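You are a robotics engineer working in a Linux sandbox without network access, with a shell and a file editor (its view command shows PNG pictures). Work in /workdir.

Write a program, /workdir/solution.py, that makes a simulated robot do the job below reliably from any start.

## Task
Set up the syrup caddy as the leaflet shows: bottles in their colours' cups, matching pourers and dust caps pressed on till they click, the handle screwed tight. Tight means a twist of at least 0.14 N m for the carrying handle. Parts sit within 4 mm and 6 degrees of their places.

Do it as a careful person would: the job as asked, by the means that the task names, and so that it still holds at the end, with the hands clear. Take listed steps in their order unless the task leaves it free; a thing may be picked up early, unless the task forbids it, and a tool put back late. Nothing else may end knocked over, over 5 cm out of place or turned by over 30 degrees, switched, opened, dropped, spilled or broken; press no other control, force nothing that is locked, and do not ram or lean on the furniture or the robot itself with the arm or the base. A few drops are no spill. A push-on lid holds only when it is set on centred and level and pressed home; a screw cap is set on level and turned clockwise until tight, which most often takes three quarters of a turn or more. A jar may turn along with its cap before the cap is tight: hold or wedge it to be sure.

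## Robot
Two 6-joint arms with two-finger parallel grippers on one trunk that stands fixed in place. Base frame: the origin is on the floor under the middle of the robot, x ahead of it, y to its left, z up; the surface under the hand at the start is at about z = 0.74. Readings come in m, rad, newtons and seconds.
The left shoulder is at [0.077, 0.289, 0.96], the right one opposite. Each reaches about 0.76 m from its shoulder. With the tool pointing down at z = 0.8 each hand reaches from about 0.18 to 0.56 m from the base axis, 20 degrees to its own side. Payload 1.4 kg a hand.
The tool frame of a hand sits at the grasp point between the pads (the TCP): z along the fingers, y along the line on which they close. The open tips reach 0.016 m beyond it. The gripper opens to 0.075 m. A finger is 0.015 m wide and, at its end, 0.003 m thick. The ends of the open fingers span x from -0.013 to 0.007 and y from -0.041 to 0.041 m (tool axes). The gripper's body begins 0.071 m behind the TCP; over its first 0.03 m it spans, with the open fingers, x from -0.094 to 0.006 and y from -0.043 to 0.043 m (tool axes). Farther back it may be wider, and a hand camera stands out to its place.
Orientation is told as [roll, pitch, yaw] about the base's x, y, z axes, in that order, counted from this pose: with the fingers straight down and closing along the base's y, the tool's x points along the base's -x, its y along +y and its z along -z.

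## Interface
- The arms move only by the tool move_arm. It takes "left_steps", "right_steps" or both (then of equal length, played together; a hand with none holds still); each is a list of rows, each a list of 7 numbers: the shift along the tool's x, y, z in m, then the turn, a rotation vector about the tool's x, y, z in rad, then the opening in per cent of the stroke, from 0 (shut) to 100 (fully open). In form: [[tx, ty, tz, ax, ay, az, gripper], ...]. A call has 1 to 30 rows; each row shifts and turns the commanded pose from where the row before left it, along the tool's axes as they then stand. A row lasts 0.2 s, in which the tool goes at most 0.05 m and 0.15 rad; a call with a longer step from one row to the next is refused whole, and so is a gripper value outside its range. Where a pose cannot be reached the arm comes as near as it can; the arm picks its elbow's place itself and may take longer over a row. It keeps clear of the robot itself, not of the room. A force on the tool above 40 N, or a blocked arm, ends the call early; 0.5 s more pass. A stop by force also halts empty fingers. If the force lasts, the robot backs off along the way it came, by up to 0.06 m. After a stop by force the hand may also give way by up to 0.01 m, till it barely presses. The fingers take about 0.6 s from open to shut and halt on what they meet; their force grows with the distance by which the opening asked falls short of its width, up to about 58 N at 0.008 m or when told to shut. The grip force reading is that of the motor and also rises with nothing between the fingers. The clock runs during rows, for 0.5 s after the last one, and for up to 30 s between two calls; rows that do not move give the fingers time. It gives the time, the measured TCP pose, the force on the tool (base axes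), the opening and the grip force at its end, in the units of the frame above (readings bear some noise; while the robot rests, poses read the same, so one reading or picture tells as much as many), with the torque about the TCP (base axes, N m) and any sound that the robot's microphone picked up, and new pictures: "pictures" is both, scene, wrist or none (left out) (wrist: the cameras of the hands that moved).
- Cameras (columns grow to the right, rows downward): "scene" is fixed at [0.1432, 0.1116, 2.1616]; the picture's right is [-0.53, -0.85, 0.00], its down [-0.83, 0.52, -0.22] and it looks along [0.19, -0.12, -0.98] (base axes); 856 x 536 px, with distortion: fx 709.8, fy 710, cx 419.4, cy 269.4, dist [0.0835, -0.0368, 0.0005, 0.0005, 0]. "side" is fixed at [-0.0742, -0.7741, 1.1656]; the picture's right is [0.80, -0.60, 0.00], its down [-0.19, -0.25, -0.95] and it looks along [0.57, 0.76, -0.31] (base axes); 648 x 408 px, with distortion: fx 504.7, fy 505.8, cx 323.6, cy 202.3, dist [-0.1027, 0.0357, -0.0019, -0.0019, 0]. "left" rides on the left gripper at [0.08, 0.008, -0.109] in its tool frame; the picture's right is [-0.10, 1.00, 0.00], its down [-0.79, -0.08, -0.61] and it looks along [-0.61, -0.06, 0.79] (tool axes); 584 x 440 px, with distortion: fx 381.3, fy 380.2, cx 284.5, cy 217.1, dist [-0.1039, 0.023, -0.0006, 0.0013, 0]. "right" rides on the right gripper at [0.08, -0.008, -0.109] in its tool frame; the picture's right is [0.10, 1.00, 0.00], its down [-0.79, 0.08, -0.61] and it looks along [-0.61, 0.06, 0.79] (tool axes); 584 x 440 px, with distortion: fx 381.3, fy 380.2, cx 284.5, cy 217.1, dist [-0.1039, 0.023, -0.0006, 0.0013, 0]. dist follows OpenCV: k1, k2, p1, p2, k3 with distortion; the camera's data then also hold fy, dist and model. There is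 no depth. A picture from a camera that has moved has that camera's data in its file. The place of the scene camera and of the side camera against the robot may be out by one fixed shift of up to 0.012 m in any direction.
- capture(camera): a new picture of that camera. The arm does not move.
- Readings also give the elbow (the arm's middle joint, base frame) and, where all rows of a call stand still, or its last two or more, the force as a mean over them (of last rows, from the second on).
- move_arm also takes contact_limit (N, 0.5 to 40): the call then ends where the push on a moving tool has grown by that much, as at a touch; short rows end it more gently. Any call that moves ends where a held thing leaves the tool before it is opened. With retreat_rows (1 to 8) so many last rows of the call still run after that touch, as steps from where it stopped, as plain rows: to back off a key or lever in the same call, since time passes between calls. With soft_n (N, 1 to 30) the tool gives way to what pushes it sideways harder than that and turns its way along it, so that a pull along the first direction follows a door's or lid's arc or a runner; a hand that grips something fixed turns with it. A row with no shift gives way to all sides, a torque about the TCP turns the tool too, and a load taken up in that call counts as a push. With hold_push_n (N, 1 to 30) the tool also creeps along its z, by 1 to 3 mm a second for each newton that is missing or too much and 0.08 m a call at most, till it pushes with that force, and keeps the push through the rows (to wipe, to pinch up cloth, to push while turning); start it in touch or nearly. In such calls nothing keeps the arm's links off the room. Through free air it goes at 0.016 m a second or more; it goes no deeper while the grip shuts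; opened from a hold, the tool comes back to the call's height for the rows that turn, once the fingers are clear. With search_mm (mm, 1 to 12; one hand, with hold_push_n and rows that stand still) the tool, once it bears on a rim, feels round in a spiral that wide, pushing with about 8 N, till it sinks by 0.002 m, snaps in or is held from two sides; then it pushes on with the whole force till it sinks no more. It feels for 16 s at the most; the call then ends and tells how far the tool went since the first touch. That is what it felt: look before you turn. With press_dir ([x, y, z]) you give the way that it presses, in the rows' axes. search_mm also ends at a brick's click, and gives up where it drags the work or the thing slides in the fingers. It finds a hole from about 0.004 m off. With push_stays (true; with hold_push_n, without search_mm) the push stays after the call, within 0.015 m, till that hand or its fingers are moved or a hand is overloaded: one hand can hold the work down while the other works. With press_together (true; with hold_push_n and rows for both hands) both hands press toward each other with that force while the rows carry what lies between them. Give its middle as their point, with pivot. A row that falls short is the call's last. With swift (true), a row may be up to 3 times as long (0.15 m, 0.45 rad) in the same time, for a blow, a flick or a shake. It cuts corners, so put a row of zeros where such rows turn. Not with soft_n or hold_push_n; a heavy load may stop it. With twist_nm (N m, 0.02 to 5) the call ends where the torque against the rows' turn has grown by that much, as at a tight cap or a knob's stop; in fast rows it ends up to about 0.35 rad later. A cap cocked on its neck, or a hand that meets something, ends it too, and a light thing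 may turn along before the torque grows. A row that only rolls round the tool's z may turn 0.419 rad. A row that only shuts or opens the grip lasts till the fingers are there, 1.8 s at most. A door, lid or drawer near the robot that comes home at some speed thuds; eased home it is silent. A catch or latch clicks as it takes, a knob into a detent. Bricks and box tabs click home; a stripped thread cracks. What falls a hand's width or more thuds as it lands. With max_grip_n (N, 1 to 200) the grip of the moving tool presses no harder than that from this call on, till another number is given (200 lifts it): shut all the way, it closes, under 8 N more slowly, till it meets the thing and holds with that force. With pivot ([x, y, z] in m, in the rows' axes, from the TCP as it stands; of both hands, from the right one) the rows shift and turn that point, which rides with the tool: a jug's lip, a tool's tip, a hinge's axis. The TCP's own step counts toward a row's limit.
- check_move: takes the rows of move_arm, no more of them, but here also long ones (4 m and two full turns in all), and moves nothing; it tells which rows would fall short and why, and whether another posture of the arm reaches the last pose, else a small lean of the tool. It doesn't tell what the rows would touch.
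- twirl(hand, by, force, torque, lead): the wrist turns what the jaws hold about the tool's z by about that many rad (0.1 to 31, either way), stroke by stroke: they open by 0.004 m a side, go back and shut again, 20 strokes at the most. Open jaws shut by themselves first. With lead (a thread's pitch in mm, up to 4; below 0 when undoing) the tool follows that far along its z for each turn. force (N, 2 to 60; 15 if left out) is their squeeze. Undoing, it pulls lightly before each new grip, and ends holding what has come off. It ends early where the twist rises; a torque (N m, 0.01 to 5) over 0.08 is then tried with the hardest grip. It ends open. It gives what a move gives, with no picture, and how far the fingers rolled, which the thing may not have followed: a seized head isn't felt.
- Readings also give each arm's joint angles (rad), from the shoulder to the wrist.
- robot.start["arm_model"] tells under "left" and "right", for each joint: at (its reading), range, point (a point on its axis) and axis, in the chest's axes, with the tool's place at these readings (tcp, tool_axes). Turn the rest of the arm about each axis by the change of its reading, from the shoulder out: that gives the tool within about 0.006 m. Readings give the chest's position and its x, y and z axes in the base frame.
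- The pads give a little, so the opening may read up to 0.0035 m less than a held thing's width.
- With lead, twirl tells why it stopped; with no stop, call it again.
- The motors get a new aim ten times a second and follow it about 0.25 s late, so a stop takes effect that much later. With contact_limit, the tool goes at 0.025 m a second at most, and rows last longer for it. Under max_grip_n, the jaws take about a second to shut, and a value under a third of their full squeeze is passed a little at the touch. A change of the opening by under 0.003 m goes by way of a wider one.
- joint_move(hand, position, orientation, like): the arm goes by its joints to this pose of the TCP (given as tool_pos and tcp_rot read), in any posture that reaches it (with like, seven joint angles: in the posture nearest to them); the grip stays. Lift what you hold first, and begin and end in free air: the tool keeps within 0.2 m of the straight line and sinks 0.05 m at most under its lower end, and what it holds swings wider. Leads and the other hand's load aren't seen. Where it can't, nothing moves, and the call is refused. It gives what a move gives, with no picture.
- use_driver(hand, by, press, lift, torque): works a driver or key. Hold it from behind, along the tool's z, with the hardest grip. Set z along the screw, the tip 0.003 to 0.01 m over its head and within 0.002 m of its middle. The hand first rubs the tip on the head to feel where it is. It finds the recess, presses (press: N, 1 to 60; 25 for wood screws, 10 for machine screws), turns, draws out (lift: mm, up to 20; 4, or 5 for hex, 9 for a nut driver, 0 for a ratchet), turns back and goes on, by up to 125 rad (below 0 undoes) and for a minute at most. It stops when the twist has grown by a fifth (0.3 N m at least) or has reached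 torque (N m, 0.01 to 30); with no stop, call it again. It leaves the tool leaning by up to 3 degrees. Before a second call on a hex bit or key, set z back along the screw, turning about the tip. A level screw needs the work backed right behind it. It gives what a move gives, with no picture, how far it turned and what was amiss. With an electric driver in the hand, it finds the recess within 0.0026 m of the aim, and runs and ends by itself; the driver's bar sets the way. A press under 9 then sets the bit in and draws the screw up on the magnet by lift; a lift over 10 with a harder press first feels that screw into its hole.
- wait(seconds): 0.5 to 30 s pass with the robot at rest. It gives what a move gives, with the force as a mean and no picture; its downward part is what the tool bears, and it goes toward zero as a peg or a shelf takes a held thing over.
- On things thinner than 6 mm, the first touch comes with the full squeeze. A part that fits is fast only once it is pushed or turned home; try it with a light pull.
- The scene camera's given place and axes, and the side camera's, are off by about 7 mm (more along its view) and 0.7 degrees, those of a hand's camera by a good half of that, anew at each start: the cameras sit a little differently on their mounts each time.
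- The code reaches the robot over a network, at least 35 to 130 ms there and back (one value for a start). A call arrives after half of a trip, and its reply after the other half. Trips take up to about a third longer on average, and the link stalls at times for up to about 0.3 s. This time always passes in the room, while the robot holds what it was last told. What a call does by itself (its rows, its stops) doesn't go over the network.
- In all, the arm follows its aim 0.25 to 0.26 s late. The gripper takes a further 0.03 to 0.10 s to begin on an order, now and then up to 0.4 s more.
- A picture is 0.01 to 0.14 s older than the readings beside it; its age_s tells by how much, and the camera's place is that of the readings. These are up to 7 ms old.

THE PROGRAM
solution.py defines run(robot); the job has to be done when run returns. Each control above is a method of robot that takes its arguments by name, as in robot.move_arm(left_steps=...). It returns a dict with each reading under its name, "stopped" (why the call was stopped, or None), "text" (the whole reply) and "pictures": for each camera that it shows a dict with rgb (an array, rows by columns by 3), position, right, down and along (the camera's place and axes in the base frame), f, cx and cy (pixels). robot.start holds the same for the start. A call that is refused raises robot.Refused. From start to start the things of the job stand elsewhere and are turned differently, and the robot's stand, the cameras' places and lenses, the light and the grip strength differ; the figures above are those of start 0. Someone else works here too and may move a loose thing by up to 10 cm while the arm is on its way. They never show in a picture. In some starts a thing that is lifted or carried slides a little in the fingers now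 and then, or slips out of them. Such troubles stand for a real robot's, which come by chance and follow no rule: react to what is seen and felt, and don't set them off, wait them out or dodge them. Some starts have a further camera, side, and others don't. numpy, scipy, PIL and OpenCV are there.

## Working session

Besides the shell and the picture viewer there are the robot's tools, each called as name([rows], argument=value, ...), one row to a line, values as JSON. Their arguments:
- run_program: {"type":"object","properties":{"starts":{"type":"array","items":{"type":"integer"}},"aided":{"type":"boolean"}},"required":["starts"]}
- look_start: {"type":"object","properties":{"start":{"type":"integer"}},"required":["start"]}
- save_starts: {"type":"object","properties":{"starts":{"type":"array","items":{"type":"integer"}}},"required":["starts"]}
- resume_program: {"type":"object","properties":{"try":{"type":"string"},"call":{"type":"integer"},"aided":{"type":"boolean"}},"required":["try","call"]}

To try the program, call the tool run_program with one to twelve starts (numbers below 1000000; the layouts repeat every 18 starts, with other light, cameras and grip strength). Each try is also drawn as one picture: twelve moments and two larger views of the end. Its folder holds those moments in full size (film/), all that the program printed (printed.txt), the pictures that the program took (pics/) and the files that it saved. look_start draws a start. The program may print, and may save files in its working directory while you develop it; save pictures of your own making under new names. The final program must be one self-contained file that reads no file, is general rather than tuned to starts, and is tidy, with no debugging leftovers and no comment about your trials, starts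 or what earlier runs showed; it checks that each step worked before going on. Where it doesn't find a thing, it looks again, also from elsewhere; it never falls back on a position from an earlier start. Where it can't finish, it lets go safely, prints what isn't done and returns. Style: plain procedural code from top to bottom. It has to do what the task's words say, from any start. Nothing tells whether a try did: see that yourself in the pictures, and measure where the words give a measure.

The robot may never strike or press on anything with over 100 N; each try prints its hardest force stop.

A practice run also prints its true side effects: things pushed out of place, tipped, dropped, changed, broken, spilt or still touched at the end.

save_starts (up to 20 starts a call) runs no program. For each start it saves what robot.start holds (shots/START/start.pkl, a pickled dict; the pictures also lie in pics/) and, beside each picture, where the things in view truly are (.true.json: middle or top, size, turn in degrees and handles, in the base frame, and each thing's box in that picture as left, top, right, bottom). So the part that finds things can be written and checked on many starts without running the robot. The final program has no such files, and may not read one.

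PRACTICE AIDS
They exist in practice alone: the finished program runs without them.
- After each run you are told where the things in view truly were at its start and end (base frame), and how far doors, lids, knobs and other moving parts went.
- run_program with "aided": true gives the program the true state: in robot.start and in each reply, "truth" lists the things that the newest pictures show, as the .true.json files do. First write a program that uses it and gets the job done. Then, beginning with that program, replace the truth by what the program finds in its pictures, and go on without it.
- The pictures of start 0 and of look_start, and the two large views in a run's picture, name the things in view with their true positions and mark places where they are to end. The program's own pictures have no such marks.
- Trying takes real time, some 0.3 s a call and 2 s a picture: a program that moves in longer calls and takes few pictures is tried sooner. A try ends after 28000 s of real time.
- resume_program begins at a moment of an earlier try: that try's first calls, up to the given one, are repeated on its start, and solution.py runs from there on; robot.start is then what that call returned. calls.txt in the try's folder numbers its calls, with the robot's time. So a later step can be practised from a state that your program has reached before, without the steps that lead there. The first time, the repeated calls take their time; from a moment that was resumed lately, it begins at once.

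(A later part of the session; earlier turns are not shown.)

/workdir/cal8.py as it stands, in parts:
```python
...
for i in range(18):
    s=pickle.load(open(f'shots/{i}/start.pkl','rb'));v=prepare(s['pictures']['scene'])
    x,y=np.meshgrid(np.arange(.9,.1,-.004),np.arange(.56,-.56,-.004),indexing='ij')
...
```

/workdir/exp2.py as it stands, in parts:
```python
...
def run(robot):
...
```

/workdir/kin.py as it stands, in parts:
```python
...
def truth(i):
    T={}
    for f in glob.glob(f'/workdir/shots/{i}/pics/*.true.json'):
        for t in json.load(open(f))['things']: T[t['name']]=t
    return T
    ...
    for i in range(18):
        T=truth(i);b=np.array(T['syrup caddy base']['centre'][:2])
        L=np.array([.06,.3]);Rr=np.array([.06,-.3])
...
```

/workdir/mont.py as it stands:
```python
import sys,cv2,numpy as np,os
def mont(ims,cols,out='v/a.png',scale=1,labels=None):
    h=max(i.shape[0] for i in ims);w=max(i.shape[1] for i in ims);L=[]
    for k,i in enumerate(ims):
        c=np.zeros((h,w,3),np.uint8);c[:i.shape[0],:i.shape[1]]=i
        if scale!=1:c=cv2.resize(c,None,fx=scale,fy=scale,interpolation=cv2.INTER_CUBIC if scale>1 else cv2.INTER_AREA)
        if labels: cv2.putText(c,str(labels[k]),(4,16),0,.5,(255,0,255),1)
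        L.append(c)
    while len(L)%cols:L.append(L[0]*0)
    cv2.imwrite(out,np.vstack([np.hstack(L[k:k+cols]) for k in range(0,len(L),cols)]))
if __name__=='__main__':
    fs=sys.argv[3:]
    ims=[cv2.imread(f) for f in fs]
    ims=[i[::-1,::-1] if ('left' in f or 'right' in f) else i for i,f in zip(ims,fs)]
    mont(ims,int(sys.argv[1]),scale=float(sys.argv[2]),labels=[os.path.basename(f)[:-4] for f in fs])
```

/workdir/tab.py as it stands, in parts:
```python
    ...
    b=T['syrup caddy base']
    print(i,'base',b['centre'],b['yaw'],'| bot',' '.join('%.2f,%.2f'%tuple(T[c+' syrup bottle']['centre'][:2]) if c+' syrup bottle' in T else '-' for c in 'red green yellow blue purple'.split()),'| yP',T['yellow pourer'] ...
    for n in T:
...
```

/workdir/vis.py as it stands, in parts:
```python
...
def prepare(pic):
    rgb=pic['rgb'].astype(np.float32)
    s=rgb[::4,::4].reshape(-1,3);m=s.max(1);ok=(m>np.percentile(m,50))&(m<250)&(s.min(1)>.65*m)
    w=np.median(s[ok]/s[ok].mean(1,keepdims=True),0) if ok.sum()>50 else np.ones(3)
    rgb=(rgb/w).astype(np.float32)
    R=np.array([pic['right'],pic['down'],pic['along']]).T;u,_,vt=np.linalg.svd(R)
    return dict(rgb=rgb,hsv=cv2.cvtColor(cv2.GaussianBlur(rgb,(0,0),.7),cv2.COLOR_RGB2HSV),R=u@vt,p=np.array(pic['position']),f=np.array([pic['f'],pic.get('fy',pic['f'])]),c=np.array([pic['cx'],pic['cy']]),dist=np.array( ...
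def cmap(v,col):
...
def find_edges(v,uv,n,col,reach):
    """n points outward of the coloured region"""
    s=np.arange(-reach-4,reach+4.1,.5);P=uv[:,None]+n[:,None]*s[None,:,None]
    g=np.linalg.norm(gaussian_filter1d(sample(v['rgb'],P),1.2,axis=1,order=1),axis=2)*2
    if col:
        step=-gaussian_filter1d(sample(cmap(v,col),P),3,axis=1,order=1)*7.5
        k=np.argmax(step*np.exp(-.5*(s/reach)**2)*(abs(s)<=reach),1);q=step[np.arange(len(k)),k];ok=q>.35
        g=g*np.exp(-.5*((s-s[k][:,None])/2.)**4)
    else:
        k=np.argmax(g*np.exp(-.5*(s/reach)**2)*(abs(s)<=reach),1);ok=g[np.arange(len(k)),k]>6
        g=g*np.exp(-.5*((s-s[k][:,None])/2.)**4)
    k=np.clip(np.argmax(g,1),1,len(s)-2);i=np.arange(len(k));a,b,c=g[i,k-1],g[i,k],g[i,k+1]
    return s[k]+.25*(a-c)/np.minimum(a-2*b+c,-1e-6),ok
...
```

View /workdir/v/a.png

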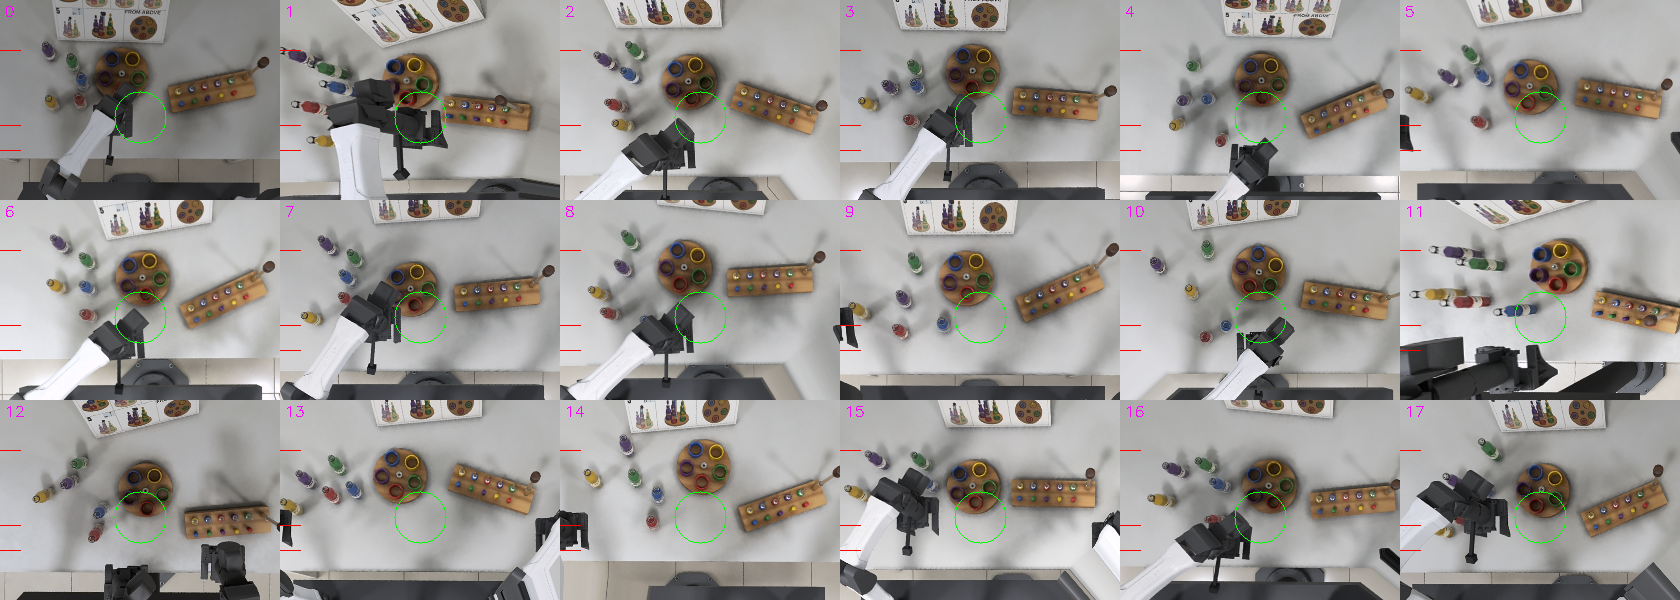

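```bash
cd /workdir; mkdir -p src; cat > src/a_head.py <<'E'
"""Sets up the syrup caddy in the leaflet's order: bottles, pourers, dust caps, handle.

Every part of the kit is round, so it is described by its profile. One Kalman filter holds the
poses of all parts together with the errors of the arms and the cameras, and each picture refines
it by matching the parts' outlines. Lengths are in m and angles in rad unless told otherwise.
"""
import cv2
import numpy as np
from scipy.ndimage import gaussian_filter1d
from scipy.optimize import linear_sum_assignment
from scipy.spatial.transform import Rotation

MM = 0.001
DEG = np.pi / 180
UP = np.array([0.0, 0.0, 1.0])
TOOL_DOWN = np.diag([-1.0, 1.0, -1.0])
HANDS = {"left": 1, "right": -1}
TABLE = 0.74
COLOURS = ["red", "green", "yellow", "blue", "purple"]

# Paints that are told by colour: lowest and highest hue (degrees) and least saturation.
PAINTS = {"red": (-20, 15, 0.4), "green": (80, 165, 0.25), "yellow": (38.5, 68, 0.55),
          "blue": (195, 241, 0.3), "purple": (249, 305, 0.22), "wood": (17, 39, 0.3),
          "knob": (-10, 34, 0.22)}

# Profiles in mm: radius, height and the paint up to the next point ("own" is the part's colour).
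SHAPES = {
    "caddy": [[(106, 0, None), (106, 18, None), (105.1, 21, "wood"), (102, 22, "wood"), (0, 22, None)],
              [(11, 22, None), (11, 34, "steel"), (5.5, 34, None), (4, 32, None)]],
    "cup": [[(27, 0, "own"), (27, 21.3, "own"), (26.3, 22, "own"), (24.3, 22, "own"),
             (23.5, 21, "own"), (23.5, 0, None)]],
    "bottle": [[(19.5, 4, "own"), (19.5, 85, "own"), (0, 85, None)],
               [(22.2, 30, "own"), (22.2, 34, "paper"), (22.2, 60, "own"), (22.2, 65, None)],
               [(0, 0, "glass"), (22, 0, "glass"), (22, 88, "glass"), (12, 106, "glass"),
                (12, 122, "glass"), (9, 122, None)]],
    "pourer": [[(0, 0, "own"), (7, 0, "own"), (8.5, 20, "own"), (13, 20, "own"), (13, 30, "own"),
                (12, 31, "own"), (9.5, 31, None), (4.7, 33, "steel"), (3.2, 70, "steel"), (0, 70, None)]],
    "cap": [[(0, 0, "own"), (8, 0, "own"), (8, 23.5, "own"), (5, 24.7, "own"), (0, 25, None)]],
    "handle": [[(0, 0, "steel"), (4, 0, "steel"), (4, 10, "steel"), (5, 10, "steel"), (5, 185, "knob"),
                (12, 185, "knob"), (16, 190, "knob"), (16, 210, "knob"), (12, 215, "knob"), (0, 215, None)]],
    "sleeve": [[(8, 0, "steel"), (8, 55, "steel"), (6, 55, None)]],
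    "rack": [],
}
CUP_CIRCLE = 68 * MM
CADDY_RADIUS = 106 * MM
RACK_SIZE = np.array([325, 96, 30]) * MM
RACK_PITCH = 52 * MM
RACK_ROWS = {"pourer": 25 * MM, "cap": -25 * MM}
RACK_HEIGHTS = {"pourer": 10 * MM, "cap": 30 * MM, "handle": 30 * MM, "sleeve": 30 * MM}

# A finger's sections in mm, tool axes: z, least x and thickness. Its back lies at x = 7.
FINGER = [(16, 2, 3), (0, -9, 8), (-20, -27, 14), (-40, -52, 22), (-62, -92, 26)]
FINGERTIP = np.array([4.5, 1.5, 16.3]) * MM
STROKE = 0.075
JOINT_STIFFNESS = np.array([80, 80, 80, 40, 10, 10])

ARM = {}
NODE = {}
FILTER = {}


class Trouble(Exception):
    """A step did not work."""


# ---------------------------------------------------------------- geometry

def unit(v):
    return v / np.maximum(np.linalg.norm(v, axis=-1, keepdims=True), 1e-12)


def turn(vector):
    return cv2.Rodrigues(np.array(vector, float))[0]


def turn_vector(matrix):
    return Rotation.from_matrix(matrix).as_rotvec()


def heading(angle):
    return np.array([np.cos(angle), np.sin(angle), 0.0])


def frame(place=(0, 0, 0), axes=np.eye(3)):
    pose = np.eye(4)
    pose[:3, :3], pose[:3, 3] = axes, place
    return pose


def inverse(pose):
    return frame(-pose[:3, 3] @ pose[:3, :3], pose[:3, :3].T)


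def carry(pose, points):
    return np.asarray(points) @ pose[:3, :3].T + pose[:3, 3]


def raised(pose, height):
    return frame(height * UP) @ pose


def gap(start, end):
    """Shift and turn, in base axes, that lead from one pose to another."""
    return np.r_[end[:3, 3] - start[:3, 3], turn_vector(end[:3, :3] @ start[:3, :3].T)]


def nudged(pose, step):
    return frame(pose[:3, 3] + step[:3], turn(step[3:]) @ pose[:3, :3])


def adjoint(pose):
    """Maps a small motion in a pose's own axes to one about the base's origin."""
    axes = pose[:3, :3]
    return np.block([[axes, np.cross(pose[:3, 3], axes.T).T], [np.zeros((3, 3)), axes]])


def tool_pose(place, yaw, lean):
    """The tool closing along a level line, its fingers leaning out from straight down."""
    return frame(place, turn(yaw * UP) @ turn([0, -lean, 0]) @ TOOL_DOWN)


def tilt(pose):
    return np.arccos(np.clip(pose[2, 2], -1, 1))


# ---------------------------------------------------------------- the arms' kinematics

def forward(hand, joints):
    """The tool's pose, and how it moves with each joint."""
    arm = ARM[hand]
    axes, shift, points, lines = np.eye(3), np.zeros(3), [], []
    for point, line, angle in zip(arm["points"], arm["lines"], joints - arm["at"]):
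        points.append(axes @ point + shift)
        lines.append(axes @ line)
        axes = axes @ turn(line * angle)
        shift = points[-1] - axes @ point
    pose = frame(shift, axes) @ arm["tool"]
    return pose, np.hstack([np.cross(lines, pose[:3, 3] - points), lines]).T


def solve_joints(hand, goal, joints):
    """Joint angles for a pose, or None unless it lies well within the arm's reach."""
    weight = np.array([1, 1, 1, 0.3, 0.3, 0.3])
    for _ in range(16):
        pose, moves = forward(hand, joints)
        miss, moves = gap(pose, goal) * weight, moves * weight[:, None]
        if np.linalg.norm(miss) < 0.05 * MM:
            return joints
        step = np.linalg.solve(moves.T @ moves + 1e-5 * np.eye(6), moves.T @ miss)
        joints = np.clip(joints + step / max(1, abs(step).max() / 0.5), *ARM[hand]["limits"])
    return None


# ---------------------------------------------------------------- the filter
# A node is a pose relative to its parent, with six error terms: shift and turn in its own axes.

def add_node(name, parent, pose, spread, kind=None, colour=None):
    if name not in NODE:
        size = len(FILTER["cov"])
        FILTER["cov"] = np.pad(FILTER["cov"], (0, 6))
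        NODE[name] = {"slot": slice(size, size + 6), "kind": kind, "colour": colour}
    NODE[name].update(parent=parent, pose=pose)
    slot = NODE[name]["slot"]
    FILTER["cov"][slot, :] = FILTER["cov"][:, slot] = 0
    loosen(name, spread)


def spread_of(level=0.0, height=0.0, lean=0.0, spin=0.0):
    """Standard deviations of a node from mm and degrees."""
    return np.array([level * MM, level * MM, height * MM, lean * DEG, lean * DEG, spin * DEG])


def loosen(name, spread, about=None):
    """Makes a node less certain, in its own axes or in those of another pose."""
    ways = np.diag(spread) if about is None else adjoint(inverse(pose_of(name)) @ about) * spread
    slot = NODE[name]["slot"]
    FILTER["cov"][slot, slot] += ways @ ways.T


def pose_of(name):
    if name is None:
        return np.eye(4)
    above = ARM[name]["flange"] if name in ARM else pose_of(NODE[name]["parent"])
    return above @ NODE[name]["pose"]


def place_of(name):
    return pose_of(name)[:3, 3]


def lineage(name):
    return [] if name is None else [name] + lineage(NODE[name]["parent"])


def things():
    return [name for name in NODE if NODE[name]["kind"]]


def motion_of(name):
    """How a node moves in the base frame with each of the filter's error terms."""
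    moves = np.zeros((6, len(FILTER["cov"])))
    for link in lineage(name):
        moves[:, NODE[link]["slot"]] = adjoint(pose_of(link))
        if link in ARM:
            moves[:, NODE[link + " joints"]["slot"]] = ARM[link]["moves"]
    return moves


def place_flange(hand):
    """Where the hand is by its readings and the joints' estimated offsets."""
    arm = ARM[hand]
    pose, moves = forward(hand, arm["joints"] + arm["offsets"])
    arm["flange"] = pose @ inverse(forward(hand, arm["joints"])[0]) @ arm["read"]
    arm["moves"] = adjoint(frame(pose[:3, 3])) @ moves


def correct(step):
    for node in NODE.values():
        part = step[node["slot"]]
        node["pose"] = node["pose"] @ frame(part[:3], turn(part[3:]))
    for hand, arm in ARM.items():
        arm["offsets"] = arm["offsets"] + step[NODE[hand + " joints"]["slot"]]
        place_flange(hand)


def attach(name, parent):
    """From now on the node rides with another parent."""
    pose, node = pose_of(name), NODE[name]
    change = np.eye(len(FILTER["cov"]))
    change[node["slot"]] = adjoint(inverse(pose)) @ (motion_of(name) - motion_of(parent))
    FILTER["cov"] = change @ FILTER["cov"] @ change.T
    node.update(parent=parent, pose=inverse(pose_of(parent)) @ pose)


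def weigh_in(information, pull, done):
    """One pass of the iterated update. Gives the whole correction and the covariance after it."""
    cov = FILTER["cov"]
    cov = np.linalg.solve(np.eye(len(cov)) + cov @ information, cov)
    total = cov @ (pull + information @ done)
    correct(total - done)
    return total, (cov + cov.T) / 2


def take_readings(reply):
    """Keeps a reply's readings. What the offsets leave unexplained fades as an arm moves."""
    for hand, arm in ARM.items():
        joints = np.array(reply[hand + "_joint angles"])[arm["used"]]
        way = np.linalg.norm(joints - arm["joints"])
        axes = Rotation.from_euler("xyz", reply[hand + "_tcp_rot"]).as_matrix() @ TOOL_DOWN
        arm.update(joints=joints, read=frame(reply[hand + "_tool_pos"], axes),
                   opening=reply[hand + "_opening"], torque=np.array(reply[hand + "_torque"]),
                   force=np.array(reply.get(hand + "_mean force", reply[hand + "_ft_force"])))
        place_flange(hand)
        if way > 0.004:
            node, kept = NODE[hand], np.exp(-0.01 - way / 1.5)
            node["pose"] = nudged(np.eye(4), kept * gap(np.eye(4), node["pose"]))
            FILTER["cov"][node["slot"], :] *= kept
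            FILTER["cov"][:, node["slot"]] *= kept
            loosen(hand, spread_of(1, 1, 0.25, 0.25) * np.sqrt(1 - kept ** 2))


def begin(start):
    """Sets up the arms' models and the filter."""
    for table in (ARM, NODE, FILTER):
        table.clear()
    FILTER["cov"] = np.zeros((0, 0))
    chest = frame(start["chest position"], np.array(start["chest axes"]).T)
    for hand in HANDS:
        model = start["arm_model"][hand]
        low, high = np.array(model["range"]).T
        used = high > low
        low, high = low[used] + 0.12, high[used] - 0.12
        low[2] = max(low[2], 0.55)
        ARM[hand] = {"used": used, "limits": (low, high), "at": np.array(model["at"])[used],
                     "points": carry(chest, model["point"])[used],
                     "lines": unit(np.array(model["axis"])[used] @ chest[:3, :3].T),
                     "tool": chest @ frame(model["tcp"], np.array(model["tool_axes"]).T),
                     "joints": np.array(start[hand + "_joint angles"])[used],
                     "offsets": np.zeros(6), "grip": 100.0}
    take_readings(start)
    add_node("scene camera", None, camera_pose(start["pictures"]["scene"]), spread_of(7, 12, 0.6, 0.6))
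    for hand, arm in ARM.items():
        arm["aim"] = arm["read"]
        mount = inverse(arm["read"]) @ camera_pose(start["pictures"][hand])
        add_node(hand + " joints", None, np.eye(4), np.full(6, 0.04))
        add_node(hand, None, np.eye(4), spread_of(1, 1, 0.25, 0.25))
        add_node(hand + " camera", hand, mount, spread_of(3, 6, 0.4, 0.4))
        # The joints' offsets turn the tool by degrees but shift it by millimetres only.
        shifts, slot = forward(hand, arm["joints"])[1][:3] / (8 * MM), NODE[hand + " joints"]["slot"]
        FILTER["cov"][slot, slot] = np.linalg.inv(np.eye(6) / 0.04 ** 2 + shifts.T @ shifts)


E
cat > src/b_vision.py <<'E'
# ---------------------------------------------------------------- pictures

def camera_pose(picture):
    axes = np.array([picture["right"], picture["down"], picture["along"]]).T
    return frame(picture["position"], Rotation.from_matrix(axes).as_matrix())


def make_view(camera, picture):
    """A picture with its colour cast taken out, and its lens."""
    rgb = picture["rgb"].astype(np.float32)
    some = rgb[::4, ::4].reshape(-1, 3)
    top = some.max(1)
    grey = some[(top > np.median(top)) & (top < 250) & (some.min(1) > 0.65 * top)]
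    if len(grey) > 50:
        rgb /= np.median(grey / grey.mean(1, keepdims=True), 0)
    return {"camera": camera + " camera", "rgb": rgb, "maps": {},
            "hsv": cv2.cvtColor(cv2.GaussianBlur(rgb, (0, 0), 0.7), cv2.COLOR_RGB2HSV),
            "focal": np.array([picture["f"], picture.get("fy", picture["f"])]),
            "middle": np.array([picture["cx"], picture["cy"]]),
            "lens": np.array(picture.get("dist", np.zeros(5)), float)}


def paint_map(view, paint):
    """For each pixel, from 0 to 1, how much it looks like this paint."""
    if paint not in view["maps"]:
        low, high, least = PAINTS[paint]
        hue, saturation, value = cv2.split(view["hsv"])
        inside = (high - low) / 2 - abs((hue - (high + low) / 2 + 180) % 360 - 180)
        view["maps"][paint] = (np.clip(0.5 + inside / 6, 0, 1) * np.clip(0.5 + (saturation - least) / 0.2, 0, 1)
                               * np.clip((value * saturation - 4) / 8, 0, 1)).astype(np.float32)
    return view["maps"][paint]


def project(view, points):
    seen = carry(inverse(pose_of(view["camera"])), points)
    depth = np.maximum(seen[..., 2], 0.01)
    x, y = seen[..., 0] / depth, seen[..., 1] / depth
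    k1, k2, p1, p2, k3 = view["lens"]
    r = np.minimum(x * x + y * y, 1.5)
    k = 1 + r * (k1 + r * (k2 + r * k3)) + 2 * np.clip(p1 * y + p2 * x, -0.1, 0.1)
    return np.stack([x * k + p2 * r, y * k + p1 * r], -1) * view["focal"] + view["middle"]


def pixel_rates(view, points):
    """For each point, the 2 x 3 change of its pixel with its place."""
    steps = project(view, points[:, None] + 0.01 * MM * np.eye(3)) - project(view, points)[:, None]
    return steps.transpose(0, 2, 1) / (0.01 * MM)


def sample(image, pixels):
    """The image's values at a table (rows by columns by 2) of pixels; zero outside of it."""
    pixels = np.clip(pixels, -10, 5000).astype(np.float32)
    return cv2.remap(image, pixels[..., 0], pixels[..., 1], cv2.INTER_LINEAR)


def hand_pieces(hand, opening):
    """The hand as convex pieces of eight corners each, in tool axes."""
    def box(xs, ys, zs):
        return np.array([[x, y, z] for z in zs for y in ys for x in xs]) * MM

    pieces = []
    for side in (-1, 1):
        inner = side * opening / MM / 2
        sections = [box([front, 7], [inner, inner + side * thick], [z]) for z, front, thick in FINGER]
        pieces += [np.vstack(pair) for pair in zip(sections, sections[1:])]
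    half = max(43, opening / MM / 2 + 26)
    pieces += [box([-94, 8], [-half, half], [-75, -55]), box([-94, 8], [-43, 43], [-200, -75])]
    lens = NODE[hand + " camera"]["pose"][:3, 3]
    return pieces + [box([-85, 0], [-6, 6], [-20, 0]) + lens, box([-18, 25], [-16, 16], [-28, 16]) + lens]


def open_sight(view):
    """1 where neither the robot nor the picture's border is in the way."""
    height, width = view["rgb"].shape[:2]
    free = np.zeros((height, width), np.uint8)
    free[2:-2, 2:-2] = 1
    eye = inverse(pose_of(view["camera"]))
    cube = np.array([[x, y, z] for x in (-1, 1) for y in (-1, 1) for z in (-1, 1)]) * 0.035
    for hand, arm in ARM.items():
        pieces = [carry(pose_of(hand), piece) for piece in hand_pieces(hand, arm["opening"])]
        if view["camera"] == hand + " camera":
            pieces = pieces[:-2]
        for piece in pieces:
            if carry(eye, piece)[:, 2].max() > 0.02:
                corners = np.clip(project(view, piece), -9000, 9000).round().astype(np.int32)
                cv2.fillConvexPoly(free, cv2.convexHull(corners), 0)
    return cv2.erode(free, np.ones((5, 5), np.uint8)).astype(np.float32)


# ---------------------------------------------------------------- outlines

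def profile_edges(profile, eye, spacing):
    """Where a turned profile shows an edge from the eye's place.

    Gives runs of radius, height, angle, the edge's direction (out, up, round), the direction
    away from its paint (out, up) and that paint.
    """
    corners = np.array([point[:2] for point in profile]) * MM
    paints = [None] + [point[2] for point in profile[:-1]] + [None]
    along = np.vstack([[0, 0], unit(np.diff(corners, axis=0)), [0, 0]])
    away, bearing = np.hypot(eye[0], eye[1]), np.arctan2(eye[1], eye[0])
    runs = []
    for k, (radius, height) in enumerate(corners):
        (out0, up0), (out1, up1) = along[k], along[k + 1]
        if radius > 0:
            angles = np.linspace(-np.pi, np.pi, int(max(10, 2 * np.pi * radius / spacing)), endpoint=False)
            before = up0 * (away * np.cos(angles) - radius) - out0 * (eye[2] - height) > 0
            after = up1 * (away * np.cos(angles) - radius) - out1 * (eye[2] - height) > 0
            bulges = out0 * up1 - up0 * out1 >= 0
            for mine, other, side in ((before, after, 0), (after, before, 1)):
                paint = paints[k + side]
                border = paint in ("own", "knob") and paints[k] != paints[k + 1]
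                shown = angles[mine & np.where(other, border, bulges)] + bearing
                runs.append((radius, height, shown, (0, 0, 1), along[k + side] * (1 - 2 * side), paint))
        if up1 > 0.2:
            grazing = (radius + out1 * (eye[2] - height) / up1) / max(away, MM)
            count = int(np.linalg.norm(corners[k + 1] - corners[k]) / spacing)
            if abs(grazing) < 1 and count:
                line = corners[k] + np.outer((np.arange(count) + 0.5) / count, corners[k + 1] - corners[k])
                for side in (-1, 1):
                    shown = np.full(count, bearing + side * np.arccos(grazing))
                    runs.append((line[:, 0], line[:, 1], shown, (out1, up1, 0), (up1, -out1), paints[k + 1]))
    return [run for run in runs if len(run[2]) and run[5] not in (None, "glass", "paper")]


def blocked(profile, eye, points):
    """Which points a turned profile hides from the eye, all in the profile's own frame."""
    corners = np.array([point[:2] for point in profile]) * MM
    rays = points - eye
    a, b, c = (rays[:, :2] ** 2).sum(1), rays[:, :2] @ eye[:2], eye[:2] @ eye[:2]
    near = np.flatnonzero(c - b * b / np.maximum(a, 1e-12) < corners[:, 0].max() ** 2)
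    a, b, rise = a[near, None], b[near, None], rays[near, 2:]
    (radius, height), (out, up) = corners[:-1].T, np.diff(corners, axis=0).T
    wide = up * radius + out * (eye[2] - height)
    qa, qb, qc = up ** 2 * a - (out * rise) ** 2 + 1e-30, up ** 2 * b - wide * out * rise, up ** 2 * c - wide ** 2
    square = qb * qb - qa * qc
    end = 1 - MM / np.linalg.norm(rays[near], axis=1, keepdims=True)
    hidden = np.zeros(len(points), bool)
    for sign in (-1, 1):
        t = np.clip((-qb + sign * np.sqrt(np.maximum(square, 0))) / qa, -1, 2)
        reach = np.sqrt(np.maximum(a * t * t + 2 * b * t + c, 0))
        share = ((reach - radius) * out + (eye[2] + t * rise - height) * up) / (out ** 2 + up ** 2)
        hidden[near] |= ((square > -1e-9 * qb * qb) & (t > 0) & (t < end) & (share >= 0) & (share <= 1)).any(1)
    return hidden


def outlines(view):
    """The edge points of all things that should show in a view, as a table of columns."""
    camera, free = pose_of(view["camera"]), open_sight(view)
    parts = [(np.zeros((0, 3)),) * 3 + (np.zeros(0, str),) * 2]
    for name in things():
        pose, node = pose_of(name), NODE[name]
        eye = carry(inverse(pose), camera[:3, 3])
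        for profile in SHAPES[node["kind"]]:
            distance = np.linalg.norm(eye - UP * np.clip(eye[2], 0, profile[-1][1] * MM))
            for radius, height, angles, along, away, paint in profile_edges(profile, eye, 4 * distance / view["focal"][0]):
                out = np.c_[np.cos(angles), np.sin(angles)] @ pose[:3, :2].T
                about = np.c_[-np.sin(angles), np.cos(angles)] @ pose[:3, :2].T
                axis = pose[:3, 2]
                parts.append((pose[:3, 3] + (out.T * radius).T + np.outer(height, axis),
                              along[0] * out + along[1] * axis + along[2] * about, away[0] * out + away[1] * axis,
                              np.full(len(out), node["colour"] if paint == "own" else paint), np.full(len(out), name)))
    point, along, away, paint, owner = (np.concatenate(column) for column in zip(*parts))
    pixel = project(view, point)
    cell = np.clip(pixel.round().astype(int), 0, np.array(free.shape[::-1]) - 1)
    shown = np.flatnonzero((free[cell[:, 1], cell[:, 0]] > 0) & ((point - camera[:3, 3]) @ camera[:3, 2] > 0.04))
    for name in things():
        back = inverse(pose_of(name))
        for profile in SHAPES[NODE[name]["kind"]]:
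            hidden = blocked(profile, carry(back, camera[:3, 3]), carry(back, point[shown]))
            shown = shown[~hidden | ((owner[shown] == name) & (profile[0][2] == "glass"))]
        if NODE[name]["parent"] == "rack":
            shown = shown[(owner[shown] != name) | (point[shown, 2] > TABLE + RACK_SIZE[2] - MM)]
    rates = pixel_rates(view, point[shown])
    normal = unit(np.einsum("nij,nj->ni", rates, along[shown])) @ [[0, 1], [-1, 0]]
    normal *= np.sign(np.einsum("ni,nij,nj->n", normal, rates, away[shown]))[:, None]
    pull = np.einsum("ni,nij->nj", normal, rates)
    return {"pixel": pixel[shown], "normal": normal, "paint": paint[shown], "owner": owner[shown],
            "point": point[shown], "rate": np.hstack([pull, np.cross(point[shown], pull)]),
            "coloured": np.isin(paint[shown], list(PAINTS))}


def find_edges(view, edges, reach):
    """How far along its normal each edge point's match lies, and whether it has one."""
    steps = np.arange(-reach - 4, reach + 4.1, 0.5)
    lines = edges["pixel"][:, None] + edges["normal"][:, None] * steps[:, None]
    change = 2 * np.linalg.norm(gaussian_filter1d(sample(view["rgb"], lines), 1.2, axis=1, order=1), axis=2)
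    strength = change / 20
    for paint in set(edges["paint"]) & set(PAINTS):
        mine = edges["paint"] == paint
        strength[mine] = -7.5 * gaussian_filter1d(sample(paint_map(view, paint), lines[mine]), 3, axis=1, order=1)
    each = np.arange(len(lines))
    rough = np.argmax(strength * np.exp(-0.5 * (steps / reach) ** 2) * (abs(steps) <= reach), 1)
    best = np.argmax(change * np.exp(-0.5 * ((steps - steps[rough, None]) / 2) ** 4), 1).clip(1, len(steps) - 2)
    low, peak, high = (change[each, best + k] for k in (-1, 0, 1))
    fine = np.clip(0.25 * (low - high) / np.minimum(low - 2 * peak + high, -1e-6), -0.5, 0.5)
    return steps[best] + fine, strength[each, rough] > 0.35


def find_shift(view, edges, chosen, spread):
    """The shift in the picture that best lays some coloured outlines on their paints."""
    stride = max(2.0, spread / 8)
    steps = np.arange(-np.ceil(3 * spread / stride), np.ceil(3 * spread / stride) + 1) * stride
    shifts = np.stack(np.meshgrid(steps, steps), -1).reshape(-1, 1, 2)
    chosen = np.flatnonzero(chosen)
    chosen, score = chosen[::1 + len(chosen) // 400], 0
    for paint in set(edges["paint"][chosen]):
        mine = chosen[edges["paint"][chosen] == paint]
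        soft = cv2.GaussianBlur(paint_map(view, paint), (0, 0), stride)
        for side in (-1, 1):
            probes = edges["pixel"][mine] + side * 1.5 * stride * edges["normal"][mine]
            score = score - side * sample(soft, probes + shifts).sum(1) / len(chosen)
    return shifts[np.argmax(score - 0.01 * (shifts[:, 0] ** 2).sum(1) / spread ** 2), 0]


def evidence(view, edges, misses, weights):
    """What the edges' misses tell about the filter's error terms.

    Each thing's outline may be a little shifted or swollen as a whole without that counting.
    """
    size, camera = len(FILTER["cov"]), motion_of(view["camera"])
    information, pull = np.zeros((size, size)), np.zeros(size)
    for name in set(edges["owner"][weights > 0]):
        mine = edges["owner"] == name
        table = np.c_[edges["rate"][mine], misses[mine], edges["normal"][mine], np.ones(mine.sum())]
        sums = table.T @ (table * weights[mine, None])
        sums = sums[:7, :7] - sums[:7, 7:] @ np.linalg.solve(sums[7:, 7:] + np.eye(3) / 0.35 ** 2, sums[7:, :7])
        moves = motion_of(name) - camera
        information += moves.T @ sums[:6, :6] @ moves
        pull += moves.T @ sums[:6, 6]
    return information, pull


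def pixel_spread(view, edges, cov):
    """How unsure each edge point's place in the picture is."""
    spread, camera = np.zeros(len(edges["owner"])), motion_of(view["camera"])
    for name in set(edges["owner"]):
        mine, moves = edges["owner"] == name, motion_of(name) - camera
        spread[mine] = np.sqrt(abs((edges["rate"][mine] @ (moves @ cov @ moves.T) * edges["rate"][mine]).sum(1)))
    return spread


def match(view):
    """Refines the filter with a view. Gives, for each thing in sight, the share of its outline found."""
    done, cov, support = np.zeros(len(FILTER["cov"])), FILTER["cov"], {}
    for together in (True, False):
        edges = outlines(view)
        spread = pixel_spread(view, edges, cov)
        bearer = {name: [link for link in lineage(name) if link not in ARM][-1] for name in things()}
        held = np.array([lineage(name)[-1] in ARM for name in edges["owner"]], bool)
        groups = held if together else np.array([bearer[name] for name in edges["owner"]])
        misses, weights = np.zeros(len(spread)), np.zeros(len(spread))
        for group in set(groups[edges["coloured"]]):
            mine = (groups == group) & edges["coloured"]
            doubt = np.percentile(spread[mine], 50 if together else 90)
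            if mine.sum() > 10 and (doubt > 3 or done.any()):
                misses[mine] = edges["normal"][mine] @ find_shift(view, edges, mine, np.clip(doubt, 3, 45))
                weights[mine] = 1 / mine.sum() / (9 if together else 2)
        if weights.any():
            done, cov = weigh_in(*evidence(view, edges, misses, weights), done)
    for reach in (9, 6, 4, 2.5, 2.5):
        edges = outlines(view)
        if not len(edges["owner"]):
            break
        misses, found = find_edges(view, edges, reach)
        found &= edges["coloured"] | (reach < 5)
        weights = found / (1 + (3 * misses / reach) ** 2) / (reach / 2.5) ** 2
        support = {}
        for name in set(edges["owner"]):
            mine = edges["owner"] == name
            told = mine & edges["coloured"] if (mine & edges["coloured"]).sum() >= 8 else mine
            if told.sum() >= 8:
                support[name] = np.mean((found & (abs(misses) < 0.6 * reach))[told])
            if support.get(name, 0) < 0.3 and reach < 5:
                weights[mine] = 0
        done, cov = weigh_in(*evidence(view, edges, misses, weights), done)
    FILTER["cov"] = cov
    return support


def match_fingertips(view, hand):
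    """Finds where a hand's camera sits from the two fingertips. Tells whether they were clear."""
    pose = pose_of(hand)
    tips = carry(pose, [(FINGERTIP + [0, ARM[hand]["opening"] / 2, 0]) * [1, side, 1] for side in (-1, 1)])
    expected, seen = project(view, tips), []
    for pixel, ahead in zip(expected, unit(pixel_rates(view, tips) @ pose[:3, 2])):
        left, top = (pixel - 35).astype(int)
        patch = view["rgb"][top:top + 70, left:left + 70].max(2)
        patch = cv2.resize(patch, None, fx=4, fy=4, interpolation=cv2.INTER_CUBIC)
        dark, light = np.percentile(patch, [2, 60])
        count, labels, stats, _ = cv2.connectedComponentsWithStats((patch < (dark + light) / 2).astype(np.uint8))
        if count < 2 or dark > 0.65 * light:
            return False
        finger = (np.argwhere(labels == 1 + np.argmax(stats[1:, 4]))[:, ::-1] + 0.5) / 4 - 0.5 + [left, top]
        seen.append(finger[finger @ ahead > (finger @ ahead).max() - 3].mean(0))
    span, wanted = seen[1] - seen[0], expected[1] - expected[0]
    if unit(span) @ unit(wanted) < np.cos(1.5 * DEG) or abs(np.linalg.norm(span) / np.linalg.norm(wanted) - 1) > 0.14:
        return False
    done = np.zeros(len(FILTER["cov"]))
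    for _ in range(3):
        pull = pixel_rates(view, tips).reshape(4, 3)
        rates = np.hstack([pull, np.cross(tips.repeat(2, 0), pull)]) @ (motion_of(hand) - motion_of(view["camera"]))
        misses = (seen - project(view, tips)).ravel()
        done, cov = weigh_in(rates.T @ rates / 0.6 ** 2, rates.T @ misses / 0.6 ** 2, done)
        tips, pose = carry(pose_of(hand) @ inverse(pose), tips), pose_of(hand)
    FILTER["cov"] = cov
    return True


# ---------------------------------------------------------------- searching the table

GRID_STEP = 3 * MM
GRID = np.stack(np.meshgrid(np.arange(0.2, 0.86, GRID_STEP), np.arange(-0.68, 0.68, GRID_STEP), TABLE,
                            indexing="ij"), -1)[:, :, 0]


def plan_view(view, paints, height):
    """Where on the grid over the table any of some paints shows at a height."""
    pixels = project(view, GRID + height * UP)
    return cv2.blur(np.max([sample(paint_map(view, paint), pixels) for paint in paints], 0), (2, 2), anchor=(0, 0))


def find_pattern(layers, yaws, allowed=1):
    """The pose on the table at which layers of (plan view, weight, points) score best, and that score."""
    best = (-np.inf, None)
    for yaw in yaws:
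        score = np.zeros(GRID.shape[:2], np.float32)
        for plan, weight, points in layers:
            padded = np.pad(plan * np.float32(weight / len(points)), 70)
            for row, column, _ in (np.array(points) @ turn(yaw * UP).T / GRID_STEP + 70).astype(int):
                score += padded[row:row + score.shape[0], column:column + score.shape[1]]
        score = score * allowed
        cell = np.unravel_index(np.argmax(score), score.shape)
        if score[cell] > best[0]:
            best = (score[cell], frame(GRID[cell], turn(yaw * UP)))
    return best[1], best[0]


def circle(radius, count, middle=(0, 0, 0)):
    return [middle + radius * heading(2 * np.pi * k / count) for k in range(count)]


def tell_colours(view, patches):
    """Gives each of five patches of points its own colour, and how plain the least plain one was."""
    scores = np.array([sample(paint_map(view, colour), project(view, np.array(patches))).mean(1) for colour in COLOURS]).T
    places, colours = linear_sum_assignment(-scores)
    return [COLOURS[k] for k in colours], scores[places, colours].min()


def find_caddy(view):
    cups = circle(CUP_CIRCLE, 5)
    rings = [circle(25 * MM, 10, cup) for cup in cups]
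    coloured = plan_view(view, COLOURS, 40 * MM)
    pose, score = find_pattern([(coloured, 1, np.vstack(rings)), (coloured, -0.5, circle(15 * MM, 5)),
                                (plan_view(view, ["wood"], 22 * MM), 0.5, circle(-85 * MM, 5))],
                               np.arange(0, 72, 3) * DEG)
    colours, plain = tell_colours(view, [carry(raised(pose, 40 * MM), ring) for ring in rings])
    if score < 0.8 or plain < 0.3:
        return False
    add_node("caddy", None, pose, spread_of(15, 0, 0, 4), "caddy")
    for cup, colour in zip(cups, colours):
        add_node(colour + " cup", "caddy", frame(cup + 22 * MM * UP), spread_of(), "cup", colour)
    return True


def rack_slot(kind, column):
    return np.array([(column - 2.5) * RACK_PITCH, RACK_ROWS.get(kind, RACK_ROWS["pourer"]), RACK_HEIGHTS[kind]])


def find_rack(view):
    """Finds the rack, and the colours of the parts on it unless these are known."""
    slots = [rack_slot(kind, column) for kind in RACK_ROWS for column in range(5)]
    half = RACK_SIZE / 2

    def rim(margin):
        return ([[x, side * (half[1] + margin), 0] for x in np.linspace(-0.14, 0.14, 6) for side in (-1, 1)]
                + [[side * (half[0] + margin), y, 0] for y in (-0.03, 0, 0.03) for side in (-1, 1)])

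    wood = plan_view(view, ["wood"], RACK_SIZE[2])
    pose, score = find_pattern([(plan_view(view, COLOURS, 40 * MM), 1, slots), (wood, 1, rim(-8 * MM)),
                                (wood, -1, rim(12 * MM))], np.arange(0, 360, 2) * DEG)
    return pose if score > 0.9 else None


def stock_rack(view, pose):
    """Notes the rack with the parts on it. Tells whether their colours were plain."""
    rows = {kind: tell_colours(view, [carry(raised(pose, height - RACK_HEIGHTS[kind]), circle(radius, 12, rack_slot(kind, column)))
                                      for column in range(5)])
            for kind, radius, height in (("pourer", 11 * MM, 38 * MM), ("cap", 5 * MM, 46 * MM))}
    add_node("rack", None, pose, spread_of(15, 0, 0, 3), "rack")
    for kind, (colours, _) in rows.items():
        for column, colour in enumerate(colours):
            add_node(f"{colour} {kind}", "rack", frame(rack_slot(kind, column)), spread_of(0.7, 0, 0.2), kind, colour)
    add_node("sleeve", "rack", frame(rack_slot("sleeve", 5)), spread_of(1), "sleeve")
    add_node("handle", "sleeve", np.eye(4), spread_of(0.5, 0.5, 1), "handle")
    return min(plain for _, plain in rows.values()) > 0.25


def find_bottle(view, colour):
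    allowed = np.linalg.norm(GRID - place_of("caddy"), axis=2) > CADDY_RADIUS + 10 * MM
    top, foot = plan_view(view, [colour], 80 * MM), plan_view(view, [colour], 18 * MM)
    pose, score = find_pattern([(top, 1, circle(13 * MM, 8) + circle(5 * MM, 4)), (foot, 0.25, circle(10 * MM, 6)),
                                (top, -1, circle(36 * MM, 12))], [0], allowed)
    if score > 0.6:
        add_node(colour + " bottle", None, pose, spread_of(12), "bottle", colour)
    return score > 0.6


E
cat > t_survey.py <<'E'
import pickle,time,sys
exec(open('src/a_head.py').read()+open('src/b_vision.py').read())
from kin import truth
from vis import draw
from mont import mont
np.set_printoptions(suppress=True,linewidth=220)
_fp=find_pattern;SC=[]
def find_pattern(*a):
    r=_fp(*a);SC.append(round(float(r[1]),2));return r
rel=[]
for i in range(18):
    s=pickle.load(open(f'shots/{i}/start.pkl','rb'));T=truth(i);t=time.time();SC.clear()
    begin(s);tips=[match_fingertips(make_view(h,s['pictures'][h]),h) for h in HANDS]
    v=make_view('scene',s['pictures']['scene'])
    if not find_caddy(v): print(i,'no caddy',SC);continue
    p=find_rack(v);ok=stock_rack(v,p) if p is not None else None
    for c in COLOURS: find_bottle(v,c)
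    t1=time.time();sup=match(v);t2=time.time()
    def err(n):
        tn={'caddy':'syrup caddy base'}.get(n,n.replace('bottle','syrup bottle').replace('cap','dust cap'))
        return int(np.linalg.norm(place_of(n)[:2]-T[tn]['centre'][:2])*1e3) if n in NODE and tn in T else -1
    print(i,tips,SC,ok,err('caddy'),[[err(f'{c} {k}') for c in COLOURS] for k in('bottle','pourer','cap')],'%.1f %.1f'%(t1-t,t2-t1))
    P=np.array([T[f'{c} pourer']['centre'][:2] for c in 'yellow blue red purple green'.split()]);C=np.array([T[f'{c} dust cap']['centre'][:2] for c in 'blue green purple yellow'.split()])
    ex=unit(P[4]-P[0]);rel.append((np.vstack([P,C])-P.mean(0))@np.array([ex,[-ex[1],ex[0]]]).T)
print((np.mean(rel,0)*1e3).round(1).T,(np.std(rel,0)*1e3).round(1).T)
E
python3 t_survey.py
```

```text
0 no caddy [1.1]
1 no caddy [1.29]
2 [True, True] [1.32, 1.43, 0.93, 0.9, 0.61, 1.0, 0.9] False 27 [[27, 29, 22, 28, 30], [28, 28, 28, 27, 28], [28, 27, 27, 27, 27]] 0.6 0.4
3 [True, True] [1.36, 1.5, 0.72, 0.85, 0.72, 0.9, 0.76] False 15 [[10, 6, 13, 7, 14], [14, 15, 14, 15, 15], [14, 15, 14, 15, 15]] 0.5 0.4
4 [True, True] [1.28, 1.37, 0.71, 0.81, 0.51, 0.93, 0.72] False 20 [[20, 8, -1, 13, 12], [23, 22, 23, 23, 22], [22, 23, 23, 24, 23]] 0.5 0.4
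5 [True, True] [1.39, 1.4, 0.8, 0.87, 0.72, 1.0, 0.89] False 11 [[6, 11, 15, 11, 11], [11, 12, 12, 12, 11], [11, 11, 10, 11, 11]] 0.6 0.4
6 [True, True] [1.37, 1.43, 0.66, 0.85, 0.73, 0.91, 0.84] False 12 [[12, 7, 12, 5, 11], [15, 14, 14, 15, 14], [14, 14, 15, 15, 14]] 0.6 0.4
7 [False, True] [1.13, 1.48, 0.72, 0.85, 0.78, 0.99, 0.9] False 16 [[22, 23, 28, 17, 26], [16, 16, 16, 16, 16], [16, 15, 16, 15, 16]] 0.5 0.4
8 [True, True] [1.4, 1.42, 0.77, 0.88, 0.72, 0.36, 0.83] False 25 [[26, 28, 28, -1, 27], [27, 28, 27, 27, 28], [28, 27, 28, 26, 27]] 0.5 0.5
9 [True, True] [1.41, 1.61, 0.78, 0.87, 0.65, 0.85, 0.83] False 16 [[8, 7, 6, 6, 5], [17, 17, 16, 16, 16], [17, 16, 17, 16, 17]] 0.6 0.4
10 [False, True] [1.41, 1.56, 0.71, 0.83, 0.7, 0.93, 0.8] False 25 [[20, 21, 20, 24, 24], [25, 25, 25, 25, 25], [25, 25, 25, 25, 25]] 0.6 0.4
11 [True, True] [1.3, 1.58, 0.96, 0.88, 0.7, 1.0, 0.79] False 3 [[4, 4, 5, 3, 5], [5, 7, 4, 5, 6], [6, 4, 6, 4, 5]] 0.6 0.4
12 [True, True] [1.23, 1.37, 0.78, 0.74, 0.66, 0.75, 0.67] False 8 [[7, 3, 3, 7, 1], [9, 8, 8, 9, 9], [8, 8, 9, 8, 8]] 0.5 0.4
13 [True, True] [1.37, 1.4, 0.91, 0.9, 0.72, 0.96, 0.88] False 17 [[18, 14, 18, 17, 18], [18, 18, 16, 17, 18], [19, 17, 19, 18, 18]] 0.6 0.3
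14 [True, True] [1.38, 1.75, 0.72, 0.85, 0.76, 0.86, 0.85] False 15 [[3, 8, 6, 4, 7], [14, 15, 14, 13, 14], [14, 13, 14, 14, 14]] 0.6 0.4
15 [False, True] [1.33, 1.43, 0.42, 0.86, 0.8, 0.34, 0.92] False 15 [[-1, 20, 24, -1, 17], [14, 13, 14, 14, 14], [13, 14, 13, 14, 14]] 0.5 0.4
16 no caddy [1.29]
17 [False, False] [1.36, 1.47, 0.53, 0.99, 0.41, 0.38, 0.86] False 7 [[-1, 8, -1, -1, 10], [7, 7, 6, 7, 7], [8, 6, 7, 6, 7]] 0.7 0.3
[[-104.   -52.1    0.1   52.1  103.9 -104.   -52.1   -0.1   52.1]
 [   0.     0.     0.1   -0.2    0.   -49.7  -50.   -50.   -50. ]] [[0.2 0.2 0.1 0.2 0.2 0.3 0.3 0.3 0.3]
 [0.2 0.3 0.3 0.2 0.2 0.4 0.2 0.3 0.2]]
```

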